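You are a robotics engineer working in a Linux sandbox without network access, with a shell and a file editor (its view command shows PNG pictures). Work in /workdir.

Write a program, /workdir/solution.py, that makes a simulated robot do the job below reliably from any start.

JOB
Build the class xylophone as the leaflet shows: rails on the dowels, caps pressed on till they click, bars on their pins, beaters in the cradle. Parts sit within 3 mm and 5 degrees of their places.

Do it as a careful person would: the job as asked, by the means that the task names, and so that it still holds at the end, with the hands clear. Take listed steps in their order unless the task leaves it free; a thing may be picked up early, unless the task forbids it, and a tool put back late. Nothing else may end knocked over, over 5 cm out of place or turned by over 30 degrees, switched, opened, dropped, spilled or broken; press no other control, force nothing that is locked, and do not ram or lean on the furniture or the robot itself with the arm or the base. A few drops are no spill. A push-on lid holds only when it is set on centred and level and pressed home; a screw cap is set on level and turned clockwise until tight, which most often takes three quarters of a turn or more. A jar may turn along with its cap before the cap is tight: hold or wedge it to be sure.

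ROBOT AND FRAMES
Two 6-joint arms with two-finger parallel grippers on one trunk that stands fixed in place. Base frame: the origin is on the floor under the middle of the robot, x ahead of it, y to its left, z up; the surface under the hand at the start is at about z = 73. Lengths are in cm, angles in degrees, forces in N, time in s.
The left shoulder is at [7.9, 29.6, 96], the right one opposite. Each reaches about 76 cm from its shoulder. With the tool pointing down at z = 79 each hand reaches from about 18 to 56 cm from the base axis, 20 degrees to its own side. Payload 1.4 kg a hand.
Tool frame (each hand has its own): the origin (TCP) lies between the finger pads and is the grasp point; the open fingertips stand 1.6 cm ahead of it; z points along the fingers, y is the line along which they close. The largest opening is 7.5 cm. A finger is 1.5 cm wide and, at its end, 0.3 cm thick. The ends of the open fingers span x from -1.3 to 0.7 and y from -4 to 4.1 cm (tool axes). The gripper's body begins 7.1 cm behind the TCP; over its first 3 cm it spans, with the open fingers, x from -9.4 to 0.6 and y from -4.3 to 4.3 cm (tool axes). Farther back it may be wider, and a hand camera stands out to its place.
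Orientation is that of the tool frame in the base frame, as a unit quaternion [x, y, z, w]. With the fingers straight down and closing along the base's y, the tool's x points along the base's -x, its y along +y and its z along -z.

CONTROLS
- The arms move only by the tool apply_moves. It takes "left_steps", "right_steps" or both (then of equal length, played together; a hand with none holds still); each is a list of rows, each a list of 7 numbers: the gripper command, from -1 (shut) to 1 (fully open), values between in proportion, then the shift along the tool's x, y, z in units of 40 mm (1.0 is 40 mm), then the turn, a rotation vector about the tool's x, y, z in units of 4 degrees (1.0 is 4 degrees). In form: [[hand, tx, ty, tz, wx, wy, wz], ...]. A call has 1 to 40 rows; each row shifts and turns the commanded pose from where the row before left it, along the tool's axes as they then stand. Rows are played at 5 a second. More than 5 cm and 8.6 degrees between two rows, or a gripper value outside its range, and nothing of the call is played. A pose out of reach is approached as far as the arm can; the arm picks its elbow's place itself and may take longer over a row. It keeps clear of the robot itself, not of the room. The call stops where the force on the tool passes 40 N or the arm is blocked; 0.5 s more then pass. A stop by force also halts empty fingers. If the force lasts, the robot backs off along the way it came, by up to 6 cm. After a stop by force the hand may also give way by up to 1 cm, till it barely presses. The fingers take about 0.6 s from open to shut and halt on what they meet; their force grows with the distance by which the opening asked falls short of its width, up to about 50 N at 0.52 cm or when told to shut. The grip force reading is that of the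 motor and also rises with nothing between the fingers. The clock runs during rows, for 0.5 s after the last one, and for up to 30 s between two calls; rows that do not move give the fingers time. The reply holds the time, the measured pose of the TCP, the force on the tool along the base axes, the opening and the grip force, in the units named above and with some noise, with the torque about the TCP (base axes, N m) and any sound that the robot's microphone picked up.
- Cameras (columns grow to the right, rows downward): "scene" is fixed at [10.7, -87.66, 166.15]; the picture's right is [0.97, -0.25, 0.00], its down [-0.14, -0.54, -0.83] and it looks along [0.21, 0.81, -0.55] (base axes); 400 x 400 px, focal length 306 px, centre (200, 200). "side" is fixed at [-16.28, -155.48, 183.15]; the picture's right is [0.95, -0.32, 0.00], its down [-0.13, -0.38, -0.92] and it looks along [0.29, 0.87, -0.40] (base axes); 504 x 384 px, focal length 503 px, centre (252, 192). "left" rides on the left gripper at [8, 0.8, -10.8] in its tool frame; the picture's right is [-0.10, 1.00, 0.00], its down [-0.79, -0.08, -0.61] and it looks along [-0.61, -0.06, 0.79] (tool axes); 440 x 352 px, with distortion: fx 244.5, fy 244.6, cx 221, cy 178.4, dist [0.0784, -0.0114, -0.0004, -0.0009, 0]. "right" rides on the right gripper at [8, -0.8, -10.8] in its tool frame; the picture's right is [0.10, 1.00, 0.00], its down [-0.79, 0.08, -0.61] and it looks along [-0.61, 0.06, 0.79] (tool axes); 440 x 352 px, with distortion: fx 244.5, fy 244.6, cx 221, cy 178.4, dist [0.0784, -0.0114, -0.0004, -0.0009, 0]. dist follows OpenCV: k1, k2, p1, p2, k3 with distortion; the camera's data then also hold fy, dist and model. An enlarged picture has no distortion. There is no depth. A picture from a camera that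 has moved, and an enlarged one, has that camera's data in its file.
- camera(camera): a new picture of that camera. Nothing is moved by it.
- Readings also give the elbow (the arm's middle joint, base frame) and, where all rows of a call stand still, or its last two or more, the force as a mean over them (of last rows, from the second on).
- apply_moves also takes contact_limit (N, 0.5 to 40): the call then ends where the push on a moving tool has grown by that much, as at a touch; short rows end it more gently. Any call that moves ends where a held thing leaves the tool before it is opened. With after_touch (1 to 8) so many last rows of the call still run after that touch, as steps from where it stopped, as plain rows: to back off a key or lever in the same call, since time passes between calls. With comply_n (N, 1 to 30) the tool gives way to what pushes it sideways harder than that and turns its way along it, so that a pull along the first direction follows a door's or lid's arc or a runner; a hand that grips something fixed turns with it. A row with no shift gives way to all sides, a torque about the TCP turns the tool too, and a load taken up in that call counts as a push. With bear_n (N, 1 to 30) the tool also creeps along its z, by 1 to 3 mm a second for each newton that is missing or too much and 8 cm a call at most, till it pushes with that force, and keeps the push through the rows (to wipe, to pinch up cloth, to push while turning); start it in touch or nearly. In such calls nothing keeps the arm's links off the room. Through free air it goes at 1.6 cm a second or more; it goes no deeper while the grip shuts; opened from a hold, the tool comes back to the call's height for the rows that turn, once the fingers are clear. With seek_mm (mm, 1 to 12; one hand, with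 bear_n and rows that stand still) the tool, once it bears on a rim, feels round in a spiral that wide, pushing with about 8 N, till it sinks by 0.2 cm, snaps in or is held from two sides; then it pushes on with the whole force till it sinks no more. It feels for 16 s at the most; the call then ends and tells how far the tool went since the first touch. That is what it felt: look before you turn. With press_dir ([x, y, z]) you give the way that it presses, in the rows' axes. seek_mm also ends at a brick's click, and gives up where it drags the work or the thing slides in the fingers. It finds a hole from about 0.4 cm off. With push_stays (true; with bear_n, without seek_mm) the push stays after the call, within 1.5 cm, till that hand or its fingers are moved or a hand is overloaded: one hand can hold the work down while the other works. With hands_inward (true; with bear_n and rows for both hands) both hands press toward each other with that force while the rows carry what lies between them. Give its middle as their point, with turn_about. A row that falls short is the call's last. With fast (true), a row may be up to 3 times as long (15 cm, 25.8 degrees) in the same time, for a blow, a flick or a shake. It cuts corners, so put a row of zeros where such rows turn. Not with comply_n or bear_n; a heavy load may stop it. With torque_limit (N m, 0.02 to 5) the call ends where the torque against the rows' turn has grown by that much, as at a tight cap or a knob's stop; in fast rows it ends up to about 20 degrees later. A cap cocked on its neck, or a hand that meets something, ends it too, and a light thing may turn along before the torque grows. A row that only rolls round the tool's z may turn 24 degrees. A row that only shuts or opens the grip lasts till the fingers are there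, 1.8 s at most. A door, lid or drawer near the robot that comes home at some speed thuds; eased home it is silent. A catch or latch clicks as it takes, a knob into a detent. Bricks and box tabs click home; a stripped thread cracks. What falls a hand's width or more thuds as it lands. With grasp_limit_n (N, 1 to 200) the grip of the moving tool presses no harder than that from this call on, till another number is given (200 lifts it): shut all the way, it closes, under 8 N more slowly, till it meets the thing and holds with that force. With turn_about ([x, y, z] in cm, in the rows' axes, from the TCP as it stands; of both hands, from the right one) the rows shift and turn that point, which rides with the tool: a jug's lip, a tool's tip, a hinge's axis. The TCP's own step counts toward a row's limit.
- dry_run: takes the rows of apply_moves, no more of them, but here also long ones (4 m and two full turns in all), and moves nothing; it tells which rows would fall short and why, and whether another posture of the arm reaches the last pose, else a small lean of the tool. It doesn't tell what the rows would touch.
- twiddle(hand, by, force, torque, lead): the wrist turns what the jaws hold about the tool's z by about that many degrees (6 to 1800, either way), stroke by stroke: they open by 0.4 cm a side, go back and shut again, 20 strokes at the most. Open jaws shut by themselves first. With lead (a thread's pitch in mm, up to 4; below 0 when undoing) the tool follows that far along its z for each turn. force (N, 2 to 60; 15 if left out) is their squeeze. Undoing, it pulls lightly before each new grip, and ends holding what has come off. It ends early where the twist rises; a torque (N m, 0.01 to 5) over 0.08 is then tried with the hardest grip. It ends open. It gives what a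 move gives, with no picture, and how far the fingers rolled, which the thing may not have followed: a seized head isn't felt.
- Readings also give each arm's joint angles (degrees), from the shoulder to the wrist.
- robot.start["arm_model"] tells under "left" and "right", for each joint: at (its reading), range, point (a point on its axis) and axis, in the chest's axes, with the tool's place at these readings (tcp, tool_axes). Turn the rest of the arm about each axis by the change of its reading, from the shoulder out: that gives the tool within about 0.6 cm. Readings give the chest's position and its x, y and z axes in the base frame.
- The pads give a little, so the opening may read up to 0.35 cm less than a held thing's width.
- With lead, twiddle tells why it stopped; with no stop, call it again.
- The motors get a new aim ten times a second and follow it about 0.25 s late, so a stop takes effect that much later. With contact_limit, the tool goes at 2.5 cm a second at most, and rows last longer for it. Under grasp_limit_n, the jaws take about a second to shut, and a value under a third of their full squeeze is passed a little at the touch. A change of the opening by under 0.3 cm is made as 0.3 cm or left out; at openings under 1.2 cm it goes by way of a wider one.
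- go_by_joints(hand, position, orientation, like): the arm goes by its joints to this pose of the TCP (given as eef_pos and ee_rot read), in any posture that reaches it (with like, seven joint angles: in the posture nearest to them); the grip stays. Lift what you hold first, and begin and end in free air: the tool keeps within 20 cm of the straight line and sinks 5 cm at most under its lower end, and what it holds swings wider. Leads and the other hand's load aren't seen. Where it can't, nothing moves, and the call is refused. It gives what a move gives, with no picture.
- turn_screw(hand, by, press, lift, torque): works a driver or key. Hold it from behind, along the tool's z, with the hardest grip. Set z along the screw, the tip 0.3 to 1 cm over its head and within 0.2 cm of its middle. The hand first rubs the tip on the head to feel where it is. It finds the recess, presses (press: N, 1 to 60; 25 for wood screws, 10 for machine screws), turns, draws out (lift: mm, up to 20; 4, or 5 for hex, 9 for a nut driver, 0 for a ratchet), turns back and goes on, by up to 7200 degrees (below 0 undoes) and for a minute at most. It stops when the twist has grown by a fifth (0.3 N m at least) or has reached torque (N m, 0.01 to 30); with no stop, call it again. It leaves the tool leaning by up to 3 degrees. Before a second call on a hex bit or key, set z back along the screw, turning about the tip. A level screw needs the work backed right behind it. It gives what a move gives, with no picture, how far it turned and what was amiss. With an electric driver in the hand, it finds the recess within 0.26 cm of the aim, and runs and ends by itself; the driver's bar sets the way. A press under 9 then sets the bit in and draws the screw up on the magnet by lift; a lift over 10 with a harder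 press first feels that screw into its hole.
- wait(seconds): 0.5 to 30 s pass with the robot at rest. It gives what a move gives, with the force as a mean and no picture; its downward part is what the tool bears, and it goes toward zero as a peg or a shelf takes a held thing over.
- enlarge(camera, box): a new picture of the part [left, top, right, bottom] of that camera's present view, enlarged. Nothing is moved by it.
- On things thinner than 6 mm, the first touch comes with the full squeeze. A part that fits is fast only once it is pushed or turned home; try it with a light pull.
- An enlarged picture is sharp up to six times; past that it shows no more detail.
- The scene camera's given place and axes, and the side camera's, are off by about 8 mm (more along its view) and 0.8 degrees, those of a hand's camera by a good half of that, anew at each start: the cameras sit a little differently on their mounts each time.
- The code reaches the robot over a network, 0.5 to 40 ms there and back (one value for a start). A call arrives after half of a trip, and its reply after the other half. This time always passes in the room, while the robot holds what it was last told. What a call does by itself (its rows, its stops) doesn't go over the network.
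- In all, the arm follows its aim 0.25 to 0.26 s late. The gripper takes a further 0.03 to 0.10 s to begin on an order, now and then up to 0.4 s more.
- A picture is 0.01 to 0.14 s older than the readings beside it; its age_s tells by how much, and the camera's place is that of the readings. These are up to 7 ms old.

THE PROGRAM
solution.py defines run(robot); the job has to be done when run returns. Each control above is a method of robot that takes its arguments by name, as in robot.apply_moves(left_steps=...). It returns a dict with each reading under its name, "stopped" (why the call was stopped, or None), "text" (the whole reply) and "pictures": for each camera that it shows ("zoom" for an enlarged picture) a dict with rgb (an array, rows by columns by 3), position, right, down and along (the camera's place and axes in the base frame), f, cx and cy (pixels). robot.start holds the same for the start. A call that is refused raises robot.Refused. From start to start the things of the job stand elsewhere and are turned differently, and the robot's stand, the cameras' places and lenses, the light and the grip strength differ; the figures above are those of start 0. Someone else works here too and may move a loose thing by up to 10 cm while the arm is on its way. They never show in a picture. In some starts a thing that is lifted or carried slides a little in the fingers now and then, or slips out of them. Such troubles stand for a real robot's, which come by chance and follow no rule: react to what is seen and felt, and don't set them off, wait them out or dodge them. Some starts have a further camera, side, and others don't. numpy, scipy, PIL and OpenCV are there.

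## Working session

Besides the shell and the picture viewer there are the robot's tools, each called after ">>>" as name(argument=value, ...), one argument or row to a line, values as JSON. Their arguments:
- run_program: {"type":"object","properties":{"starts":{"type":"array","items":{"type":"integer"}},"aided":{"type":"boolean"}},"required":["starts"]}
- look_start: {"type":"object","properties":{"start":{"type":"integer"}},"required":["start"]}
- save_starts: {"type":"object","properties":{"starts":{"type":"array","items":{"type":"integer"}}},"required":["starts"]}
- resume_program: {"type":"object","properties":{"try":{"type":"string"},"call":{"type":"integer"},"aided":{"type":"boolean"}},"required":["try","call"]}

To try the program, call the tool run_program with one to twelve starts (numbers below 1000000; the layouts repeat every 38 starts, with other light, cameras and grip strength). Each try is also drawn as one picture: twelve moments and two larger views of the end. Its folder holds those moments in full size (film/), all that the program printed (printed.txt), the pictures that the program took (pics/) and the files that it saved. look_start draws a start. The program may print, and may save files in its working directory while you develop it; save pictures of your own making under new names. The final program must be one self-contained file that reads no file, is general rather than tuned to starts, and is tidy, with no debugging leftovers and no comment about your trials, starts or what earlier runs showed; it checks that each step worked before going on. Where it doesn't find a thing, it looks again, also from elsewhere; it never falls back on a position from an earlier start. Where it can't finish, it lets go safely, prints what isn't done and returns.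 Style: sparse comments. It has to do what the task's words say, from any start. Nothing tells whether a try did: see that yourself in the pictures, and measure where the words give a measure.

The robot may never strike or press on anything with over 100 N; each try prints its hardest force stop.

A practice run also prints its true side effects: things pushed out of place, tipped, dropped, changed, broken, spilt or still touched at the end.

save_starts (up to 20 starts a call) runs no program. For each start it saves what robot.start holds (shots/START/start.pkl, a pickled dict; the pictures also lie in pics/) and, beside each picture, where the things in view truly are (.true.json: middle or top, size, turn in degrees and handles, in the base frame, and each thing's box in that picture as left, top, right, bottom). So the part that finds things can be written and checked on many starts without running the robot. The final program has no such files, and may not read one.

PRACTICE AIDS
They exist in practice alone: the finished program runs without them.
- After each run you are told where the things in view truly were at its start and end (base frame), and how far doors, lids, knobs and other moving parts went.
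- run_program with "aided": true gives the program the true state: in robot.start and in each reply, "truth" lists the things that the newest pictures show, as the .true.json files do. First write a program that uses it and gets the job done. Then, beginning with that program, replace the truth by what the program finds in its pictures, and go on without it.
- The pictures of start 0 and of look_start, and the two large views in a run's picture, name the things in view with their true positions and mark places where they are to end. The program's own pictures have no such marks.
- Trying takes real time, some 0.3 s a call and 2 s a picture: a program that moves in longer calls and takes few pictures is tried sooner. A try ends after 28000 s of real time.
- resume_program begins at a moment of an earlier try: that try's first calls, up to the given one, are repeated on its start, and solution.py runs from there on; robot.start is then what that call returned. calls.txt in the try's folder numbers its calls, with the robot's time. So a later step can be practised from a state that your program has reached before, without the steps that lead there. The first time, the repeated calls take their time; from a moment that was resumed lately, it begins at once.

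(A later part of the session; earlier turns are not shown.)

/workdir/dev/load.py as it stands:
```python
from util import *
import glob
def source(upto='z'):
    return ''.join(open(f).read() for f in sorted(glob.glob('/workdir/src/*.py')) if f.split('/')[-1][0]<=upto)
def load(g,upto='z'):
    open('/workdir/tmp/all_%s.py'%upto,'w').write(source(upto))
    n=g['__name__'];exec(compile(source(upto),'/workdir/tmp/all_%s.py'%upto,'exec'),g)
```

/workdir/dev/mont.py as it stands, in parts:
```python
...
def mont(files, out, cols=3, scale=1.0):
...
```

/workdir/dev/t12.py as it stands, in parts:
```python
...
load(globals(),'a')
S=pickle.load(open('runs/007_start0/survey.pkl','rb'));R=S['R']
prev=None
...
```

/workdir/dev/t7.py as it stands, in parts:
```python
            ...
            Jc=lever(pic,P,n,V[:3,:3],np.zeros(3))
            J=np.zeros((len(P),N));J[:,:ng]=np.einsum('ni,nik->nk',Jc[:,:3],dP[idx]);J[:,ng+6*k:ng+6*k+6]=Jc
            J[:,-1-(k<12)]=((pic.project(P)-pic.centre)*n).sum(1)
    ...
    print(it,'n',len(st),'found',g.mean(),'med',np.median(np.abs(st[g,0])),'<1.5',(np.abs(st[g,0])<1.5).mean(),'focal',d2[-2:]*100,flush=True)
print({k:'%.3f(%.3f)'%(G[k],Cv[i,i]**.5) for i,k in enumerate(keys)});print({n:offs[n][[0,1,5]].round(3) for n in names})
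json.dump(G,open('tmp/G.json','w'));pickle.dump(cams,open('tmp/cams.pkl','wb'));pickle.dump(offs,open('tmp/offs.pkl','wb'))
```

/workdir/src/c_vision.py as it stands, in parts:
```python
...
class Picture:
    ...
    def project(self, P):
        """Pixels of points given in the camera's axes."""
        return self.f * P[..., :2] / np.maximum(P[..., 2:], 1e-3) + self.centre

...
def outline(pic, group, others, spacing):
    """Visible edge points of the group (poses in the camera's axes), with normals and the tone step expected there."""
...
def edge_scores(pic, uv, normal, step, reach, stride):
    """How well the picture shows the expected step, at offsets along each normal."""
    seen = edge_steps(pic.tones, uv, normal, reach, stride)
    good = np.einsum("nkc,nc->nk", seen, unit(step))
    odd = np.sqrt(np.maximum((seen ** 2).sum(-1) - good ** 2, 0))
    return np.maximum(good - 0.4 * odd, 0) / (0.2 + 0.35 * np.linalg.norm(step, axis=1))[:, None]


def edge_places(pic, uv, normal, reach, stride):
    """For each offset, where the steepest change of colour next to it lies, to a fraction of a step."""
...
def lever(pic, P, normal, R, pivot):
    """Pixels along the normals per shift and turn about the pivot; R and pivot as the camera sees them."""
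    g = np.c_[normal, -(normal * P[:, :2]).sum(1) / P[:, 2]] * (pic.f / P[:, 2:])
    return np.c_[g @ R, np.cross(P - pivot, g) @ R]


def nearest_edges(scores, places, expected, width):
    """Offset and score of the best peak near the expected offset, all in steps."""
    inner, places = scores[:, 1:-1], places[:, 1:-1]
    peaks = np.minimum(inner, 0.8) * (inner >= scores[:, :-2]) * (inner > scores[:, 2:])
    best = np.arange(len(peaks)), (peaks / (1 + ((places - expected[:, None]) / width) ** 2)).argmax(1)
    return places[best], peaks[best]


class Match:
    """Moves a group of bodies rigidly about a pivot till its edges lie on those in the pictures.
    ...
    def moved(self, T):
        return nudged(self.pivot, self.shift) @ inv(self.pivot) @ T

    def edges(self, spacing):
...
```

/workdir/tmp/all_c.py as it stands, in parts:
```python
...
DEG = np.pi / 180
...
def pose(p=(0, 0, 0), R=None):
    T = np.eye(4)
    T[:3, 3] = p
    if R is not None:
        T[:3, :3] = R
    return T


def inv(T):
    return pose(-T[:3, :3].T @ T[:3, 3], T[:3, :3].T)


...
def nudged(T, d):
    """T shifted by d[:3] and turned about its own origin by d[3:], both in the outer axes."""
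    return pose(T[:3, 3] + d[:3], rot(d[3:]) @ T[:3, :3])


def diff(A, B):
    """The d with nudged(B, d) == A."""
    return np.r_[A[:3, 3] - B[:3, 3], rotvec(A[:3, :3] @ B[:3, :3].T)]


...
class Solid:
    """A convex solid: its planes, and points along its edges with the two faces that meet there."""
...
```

View /workdir/tmp/a.png

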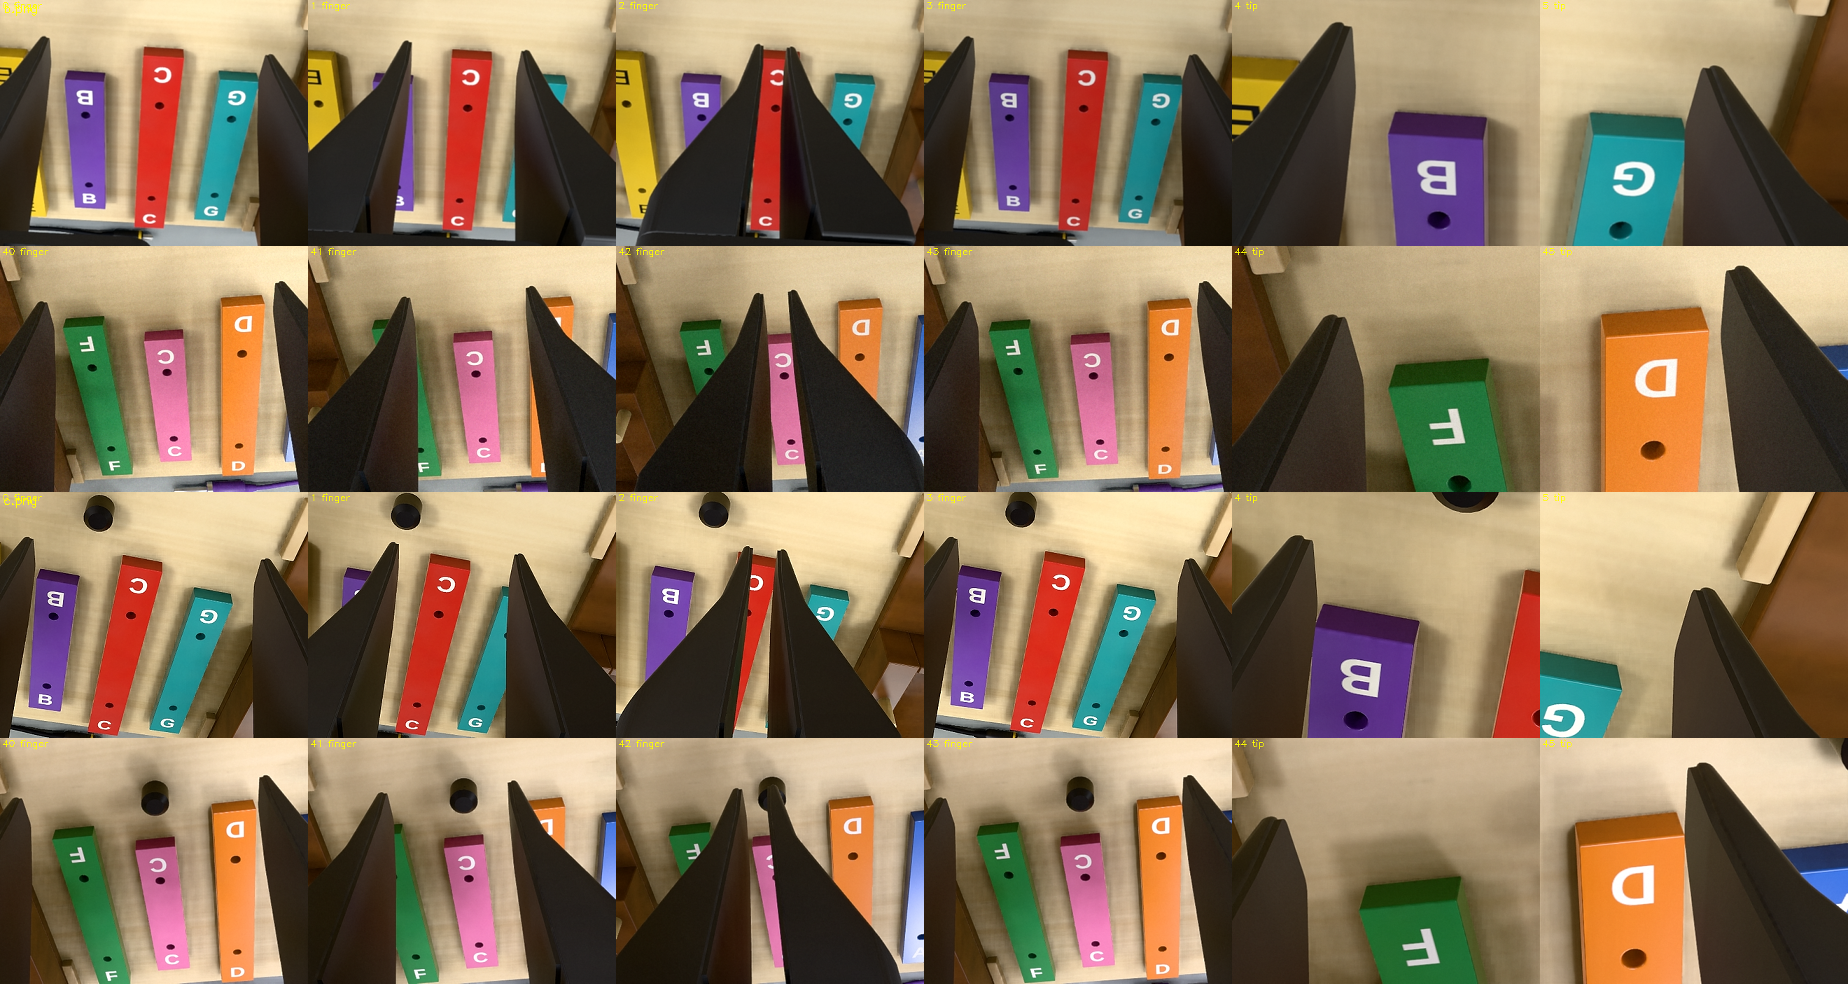

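```bash
cd /workdir; grep -o -i ".\{120\}short.\{160\}" -r runs/009_start44/*.txt | head -3; cat > dev/t13.py <<'E'
from load import *
load(globals(),'c')
from scipy.spatial import cKDTree
import json,os
F=dict(zt=1.55,xn0=.3,xf0=-.6,t0=.25, za=1.35,xna=.45,ta=.35, zk=.3,xfk=-1.1, z1=-.7,xn1=.45,xf1=-1.9,t1=.8, xn2=.45,xf2=-4.3,t2=2.2)
def fingers(F,gap):
    f=type('f',(),F);S=[]
    for s in (1,-1):
        sec=lambda z,xn,xf,t:[(xn,s*gap/2,z),(xn,s*(gap/2+t),z),(xf,s*gap/2,z),(xf,s*(gap/2+.1),z)]
        S.append(Solid(sec(f.zt,f.xn0,f.xf0,f.t0)+sec(f.za,f.xna,f.xf0,f.ta)[:2]+[(f.xfk,s*gap/2,f.zk)]+sec(f.z1,f.xn1,f.xf1,f.t1),'black'))
        S.append(Solid(sec(f.z1,f.xn1,f.xf1,f.t1)+sec(-4,f.xn2,f.xf2,f.t2),'black'))
    return S
DD=[]
for d in ('009_start44','009_start47','009_start39','007_start0'):
    D=pickle.load(open(f'runs/{d}/survey.pkl','rb'))['pics']
    for h in ('right','left'): DD.append([P for P in D if P['hand']==h and P['tag'] in('finger','tip') and P['f']>400 and P['gap']>.5])
def nominal(P):
    return inv(P['T'])@Picture(P).read
he=[]
for Ps in DD:
    P=Ps[0];C=nominal(P)
    m=Match([Picture(P)],C,[(fingers(F,P['gap']),np.eye(4))],[],C[:3,3],np.diag(np.r_[[.3]*3,[.4*DEG]*3]**2))
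    he.append(inv(m.moved(np.eye(4)))@C);print(C[:3,3],m.shift[:3],m.shift[3:]/DEG,m.share)
keys=list(F);F0=dict(F)
def pts(F,gap): return np.vstack([x.edges[:,0] for x in fingers(F,gap)])
for it in range(14):
    reach,stride,width=[(9,2,3),(8,1.5,2),(6,1,1.5)][min(it//4,2)]
    ng=len(keys);N=ng+6*len(DD);H=np.zeros((N,N));b=np.zeros(N);st=[]
    for k,Ps in enumerate(DD):
        V=inv(he[k])
        for P_ in Ps:
            gap=P_['gap'];P0=pts(F,gap);dP=[]
            for kk in keys:
                P1=pts({**F,kk:F[kk]+2e-4},gap);d,j=cKDTree(P1).query(P0);v=(P1[j]-P0)/2e-4;v[d>1e-3]=0;dP.append(v)
            dP=np.stack(dP,-1);pic=Picture(P_)
            P,n,step,idx=outline(pic,[(fingers(F,gap),V)],[],3);keep=P0[idx,2]>-3.5;P,n,step,idx=P[keep],n[keep],step[keep],idx[keep]
            sd=stride*max(1,pic.f/900)
            sc=edge_scores(pic,pic.project(P),n,step,reach,sd)
            Jc=lever(pic,P,n,V[:3,:3],np.zeros(3))
            J=np.zeros((len(P),N));J[:,:ng]=np.einsum('ni,nik->nk',Jc[:,:3],dP[idx]);J[:,ng+6*k:ng+6*k+6]=Jc
            at,s=nearest_edges(sc,edge_places(pic,pic.project(P),n,reach,sd),np.zeros(len(P)),np.full((len(P),1),width*1.5));at=at*sd
            w=np.clip(s/.4-.25,0,1)/(1+(at/width/sd)**2)**2/max(1,pic.f/900)**2
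            H+=J.T@(w[:,None]*J);b+=J.T@(w*at);st.append(np.c_[at,s])
    pr=np.r_[[.3]*ng,([.25]*3+[.3*DEG]*3)*len(DD)]
    cur=np.r_[[F[k]-F0[k] for k in keys],np.concatenate([-diff(he[k],nominal(DD[k][0])) for k in range(len(DD))])]
    Cv=np.linalg.inv(H+np.diag(pr**-2.));d=Cv@(b-cur/pr**2)
    for i,k in enumerate(keys): F[k]+=d[i]
    for k in range(len(DD)):
        c=pose(he[k][:3,3]);he[k]=inv(nudged(c,d[ng+6*k:][:6])@inv(c))@he[k]
    st=np.vstack(st);g=st[:,1]>.2
    print(it,'n',len(st),'found',g.mean(),'med',np.median(np.abs(st[g,0])),'<1.5',(np.abs(st[g,0])<1.5).mean(),flush=True)
print({k:'%.3f(%.3f)'%(F[k],Cv[i,i]**.5) for i,k in enumerate(keys)})
out=[]
for k in range(len(DD)):
    e=diff(he[k],nominal(DD[k][0]));print(e[:3],e[3:]/DEG)
for k in (0,1,2):
  for P_ in DD[k][1:]:
    if P_['tag']=='finger' and P_['gap']>7: continue
    pic=Picture(P_);im=pic.rgb[:,:,::-1].copy()
    for u,v in pic.project(outline(pic,[(fingers(F,P_['gap']),inv(he[k]))],[],4)[0]): cv2.circle(im,(int(u*8+.5),int(v*8+.5)),6,(0,255,0),-1,cv2.LINE_AA,3)
    out.append(im)
mont(out,'tmp/a.png',4);pickle.dump((F,he),open('tmp/he.pkl','wb'))
E
time python3 dev/t13.py
```

```text
[  7.785  -0.771 -10.525] [-1.076  0.138  0.926] [-0.139 -0.128  0.127] 0.6301369863013698
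[  7.905   0.776 -10.862] [0.01  0.137 0.297] [-0.192  0.164  0.017] 0.47586206896551725
[  7.973  -0.765 -10.824] [-0.259 -0.229  0.274] [0.015 0.094 0.145] 0.5140845070422535
[  7.927   0.802 -10.885] [ 0.319 -0.41  -0.303] [0.138 0.094 0.106] 0.5639097744360902
[  7.995  -0.778 -10.824] [-0.158  0.193 -0.412] [-0.224 -0.125  0.137] 0.5905511811023622
[  8.034   0.807 -10.901] [ 0.438 -0.018  0.155] [ 0.231  0.224 -0.106] 0.5416666666666666
[  7.938  -0.776 -10.856] [-0.393  0.076  0.386] [-0.111  0.121  0.103] 0.5894039735099338
[  8.03    0.75  -10.922] [0.267 0.042 0.13 ] [ 0.132  0.178 -0.049] 0.6622516556291391
0 n 5311 found 0.8224439841837695 med 1.8888343684375286 <1.5 0.43063186813186816
1 n 5595 found 0.8489722966934763 med 0.5343961633178922 <1.5 0.724
2 n 5700 found 0.8659649122807017 med 0.42691127179728616 <1.5 0.7937601296596435
3 n 5618 found 0.8677465290138839 med 0.3611178696155548 <1.5 0.8531282051282051
4 n 5671 found 0.8749779580320931 med 0.35159623995423317 <1.5 0.8675937122128174
5 n 5660 found 0.8738515901060071 med 0.3189772814512253 <1.5 0.8697937727456531
6 n 5655 found 0.8737400530503979 med 0.3148602023720741 <1.5 0.8698643999190447
7 n 5653 found 0.8738722802052008 med 0.31378746677562597 <1.5 0.8704453441295547
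8 n 5653 found 0.8834247302317354 med 0.33328261971473694 <1.5 0.8894673608329996
9 n 5651 found 0.8819677933109185 med 0.30444808304309845 <1.5 0.891653290529695
10 n 5652 found 0.882342533616419 med 0.2993924617767334 <1.5 0.891317425305795
11 n 5655 found 0.8825817860300619 med 0.2952790856361389 <1.5 0.8902023642556602
12 n 5656 found 0.8826025459688827 med 0.2951718270778656 <1.5 0.8900240384615384
13 n 5657 found 0.8822697542867244 med 0.2941564619541168 <1.5 0.8894009216589862
{'zt': '1.655(0.079)', 'xn0': '0.374(0.135)', 'xf0': '-0.617(0.072)', 't0': '0.250(0.300)', 'za': '1.633(0.079)', 'xna': '0.585(0.072)', 'ta': '0.274(0.002)', 'zk': '0.300(0.300)', 'xfk': '-1.100(0.300)', 'z1': '-1.052(0.079)', 'xn1': '0.563(0.071)', 'xf1': '-2.650(0.071)', 't1': '0.766(0.004)', 'xn2': '0.651(0.073)', 'xf2': '-4.074(0.082)', 't2': '1.929(0.035)'}
[ 0.516 -0.166 -1.24 ] [-0.228  0.081  0.171]
[ 0.061 -0.314 -0.147] [-0.341 -0.307 -0.309]
[ 0.191  0.228 -0.073] [ 0.077  0.152 -0.295]
[-0.33   0.376  0.388] [-0.417  0.135  0.125]
[ 0.056 -0.215  0.452] [ 0.383  0.744 -0.536]
[-0.468 -0.044  0.388] [-0.694 -0.208  0.144]
[ 0.322 -0.147  0.004] [-0.316 -0.278 -0.013]
[-0.337 -0.029  0.349] [-0.057 -0.049  0.022]
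real	0m38.537s
user	0m38.656s
sys	0m0.246s
```

View /workdir/tmp/a.png

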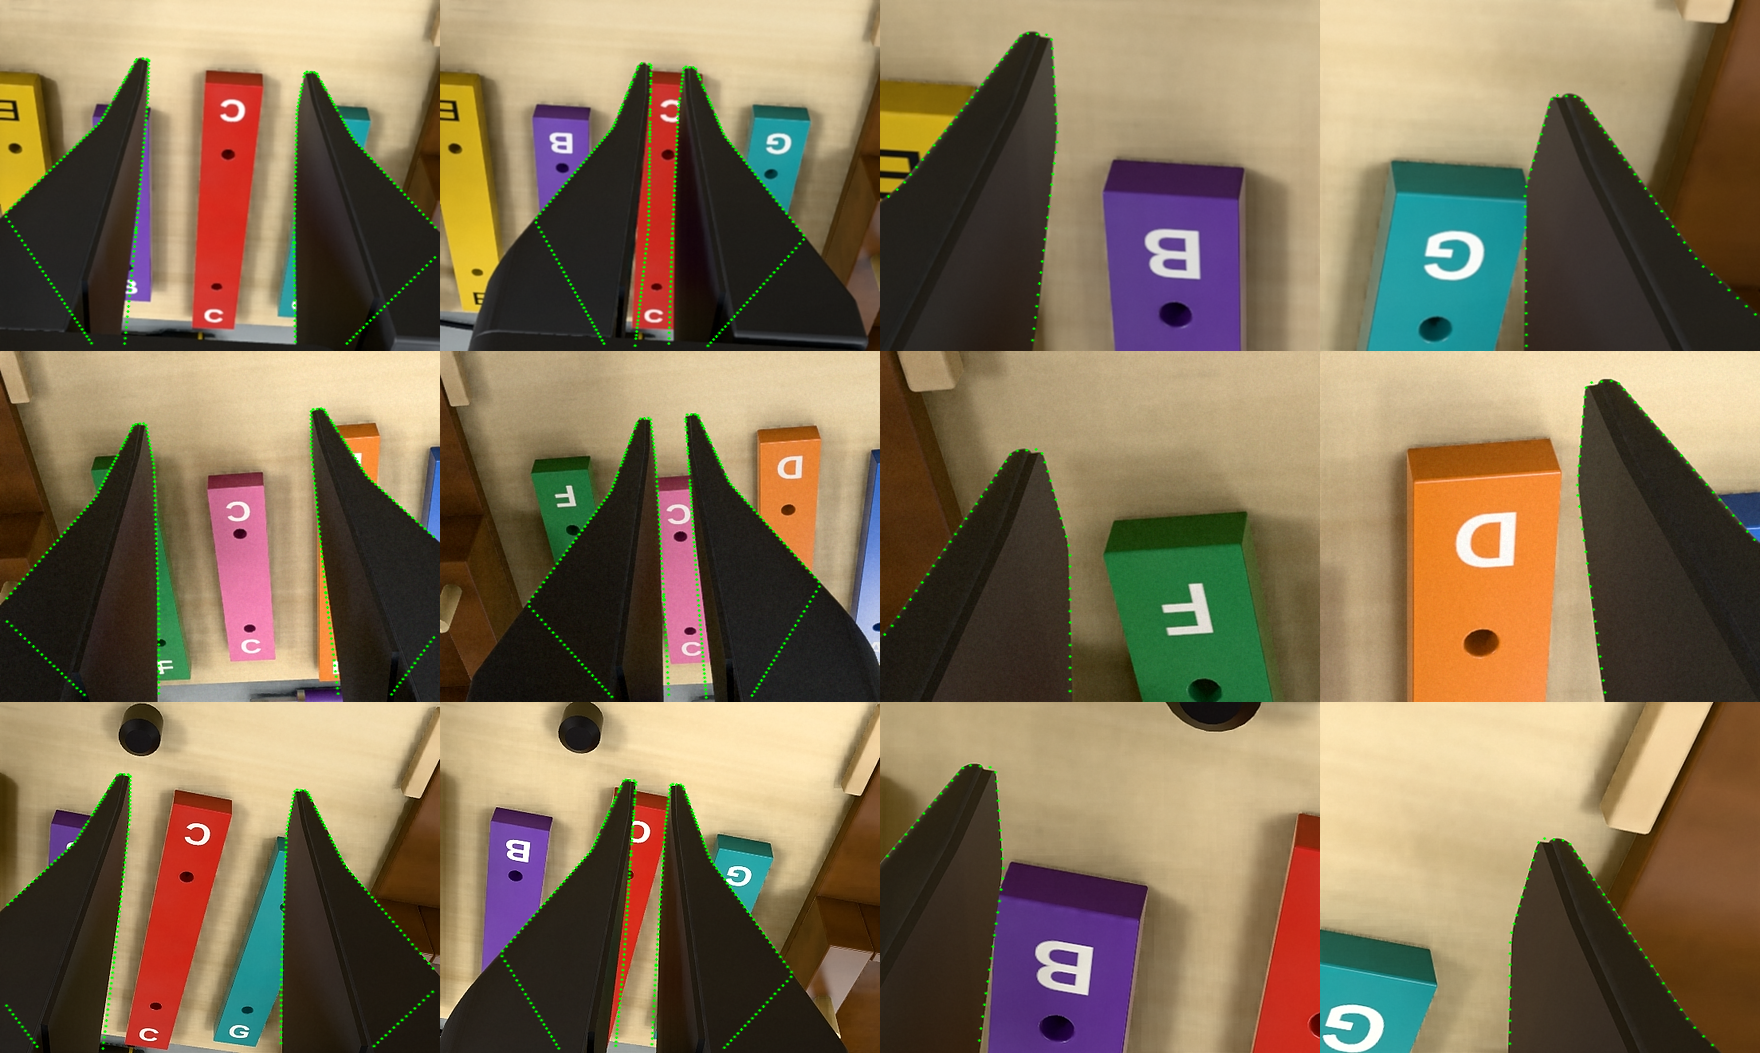

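```bash
cd /workdir; cat > dev/t14.py <<'E'
from load import *
load(globals(),'c')
for d in ('009_start44','009_start47'):
    D=pickle.load(open(f'runs/{d}/survey.pkl','rb'))['pics']
    N0=inv(D[5]['T'])@Picture(D[5]).read
    for P in D[:24]:
        N=inv(P['T'])@Picture(P).read;print(P['tag'],N[:3,3],diff(N,N0)[3:]/DEG,P.get('age_s'))
print(D[0].keys())
for s in range(8):
    r=pickle.load(open(f'shots/{s}/start.pkl','rb'))
    for h in ('left','right'):
        T=pose(r[h+'_eef_pos'],Rotation.from_quat(r[h+'_ee_rot']).as_matrix());N=inv(T)@Picture(r['pictures'][h]).read
        print(s,h,N[:3,3],N[:3,2],r['pictures'][h]['f'])
E
python3 dev/t14.py
```

```text
finger [  7.785  -0.771 -10.525] [-0.125 -0.032  0.003] 0.024
finger [  7.786  -0.781 -10.521] [-0.014 -0.057 -0.006] 0.047
finger [  7.776  -0.781 -10.521] [-0.009 -0.022 -0.006] 0.047
finger [  7.776  -0.771 -10.521] [0. 0. 0.] 0.024
tip [  7.776  -0.771 -10.521] [0. 0. 0.] 0.034
tip [  7.776  -0.771 -10.521] [0. 0. 0.] 0.044
aspect [  7.776  -0.771 -10.521] [0. 0. 0.] 0.044
aspect [  7.776  -0.771 -10.521] [0. 0. 0.] 0.021
pose [  7.764  -0.754 -10.521] [-0.041 -0.041  0.021] 0.045
pose [  7.744  -0.752 -10.541] [ 0.085  0.063 -0.014] 0.045
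pose [  7.765  -0.759 -10.525] [-0.048 -0.063  0.079] 0.036
pose [  7.789  -0.75  -10.55 ] [-0.014 -0.079  0.044] 0.026
pose [  7.8    -0.774 -10.538] [-0.    -0.002 -0.04 ] 0.027
pose [  7.716  -0.747 -10.529] [-0.03   0.024 -0.015] 0.028
pose [  7.748  -0.751 -10.557] [-0.019  0.018  0.027] 0.019
pose [  7.769  -0.74  -10.532] [-0.08   0.048  0.136] 0.043
pose [  7.771  -0.773 -10.519] [-0.082 -0.082  0.009] 0.046
pose [  7.775  -0.772 -10.532] [-0.076 -0.072  0.004] 0.034
pose [  7.738  -0.791 -10.519] [-0.037  0.038 -0.033] 0.036
pose [  7.73   -0.77  -10.521] [-0.001 -0.044 -0.014] 0.039
pose [  7.779  -0.748 -10.526] [ 0.042 -0.064  0.079] 0.03
pose [  7.786  -0.746 -10.545] [-0.033 -0.038  0.03 ] 0.019
pose [  7.78   -0.76  -10.545] [ 0.007 -0.012 -0.028] 0.019
pose [  7.756  -0.739 -10.54 ] [0.015 0.025 0.016] 0.042
finger [  7.973  -0.765 -10.824] [ 0.068  0.019 -0.044] 0.116
finger [  8.005  -0.765 -10.818] [-0.023 -0.039 -0.087] 0.124
finger [  7.982  -0.795 -10.799] [-0.041 -0.031 -0.076] 0.132
finger [  7.973  -0.767 -10.801] [0. 0. 0.] 0.106
tip [  7.973  -0.767 -10.801] [0. 0. 0.] 0.126
tip [  7.973  -0.767 -10.801] [0. 0. 0.] 0.123
aspect [  7.973  -0.767 -10.801] [0. 0. 0.] 0.133
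aspect [  7.973  -0.767 -10.801] [0. 0. 0.] 0.13
pose [  7.977  -0.795 -10.831] [ 0.039  0.072 -0.107] 0.118
pose [  7.957  -0.754 -10.841] [ 0.003  0.107 -0.126] 0.115
pose [  7.973  -0.778 -10.822] [ 0.088  0.067 -0.083] 0.136
pose [  7.965  -0.756 -10.812] [ 0.102  0.091 -0.064] 0.134
pose [  7.974  -0.771 -10.835] [ 0.116  0.041 -0.101] 0.122
pose [  7.97   -0.79  -10.824] [-0.023  0.063 -0.14 ] 0.11
pose [  8.002  -0.78  -10.809] [-0.057 -0.004 -0.097] 0.108
pose [  7.988  -0.778 -10.804] [ 0.035  0.016 -0.091] 0.13
pose [  7.972  -0.764 -10.798] [-0.016 -0.007 -0.112] 0.107
pose [  7.965  -0.781 -10.82 ] [-0.042  0.008 -0.1  ] 0.127
pose [  7.966  -0.814 -10.82 ] [-0.034 -0.043 -0.123] 0.127
pose [  7.964  -0.745 -10.81 ] [ 0.053  0.069 -0.105] 0.104
pose [  7.988  -0.762 -10.818] [-0.028  0.036 -0.075] 0.125
pose [  7.96   -0.759 -10.827] [ 0.024  0.135 -0.059] 0.132
pose [  7.978  -0.764 -10.82 ] [-0.038  0.021 -0.077] 0.119
pose [  7.938  -0.727 -10.811] [0.092 0.133 0.021] 0.106
dict_keys(['position', 'right', 'down', 'along', 'f', 'cx', 'cy', 'age_s', 'rgb', 'hand', 'cam', 'T', 'q', 'gap', 'box', 'tag', 'truth', 'cmd'])
0 left [  8.023   0.737 -10.908] [-0.609 -0.059  0.791] 244.5
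0 right [  7.965  -0.792 -10.811] [-0.609  0.059  0.791] 244.5
1 left [  8.027   0.787 -10.9  ] [-0.607 -0.062  0.792] 244.5
1 right [  7.95   -0.808 -10.823] [-0.608  0.059  0.791] 244.5
2 left [  8.038   0.78  -10.847] [-0.61 -0.06  0.79] 244.5
2 right [  7.962  -0.802 -10.813] [-0.609  0.061  0.791] 244.5
3 left [  7.943   0.753 -10.865] [-0.609 -0.057  0.791] 244.5
3 right [  7.959  -0.769 -10.798] [-0.608  0.061  0.791] 244.5
4 left [  7.937   0.714 -10.892] [-0.61  -0.059  0.79 ] 244.5
4 right [  7.967  -0.784 -10.819] [-0.609  0.061  0.791] 244.5
5 left [  8.011   0.82  -10.844] [-0.608 -0.06   0.791] 244.5
5 right [  8.02   -0.773 -10.827] [-0.609  0.058  0.791] 244.5
6 left [  8.028   0.785 -10.911] [-0.608 -0.058  0.792] 244.5
6 right [  8.005  -0.811 -10.831] [-0.608  0.062  0.791] 244.5
7 left [  7.936   0.788 -10.842] [-0.609 -0.06   0.791] 244.5
7 right [  7.965  -0.781 -10.797] [-0.609  0.059  0.791] 244.5
```

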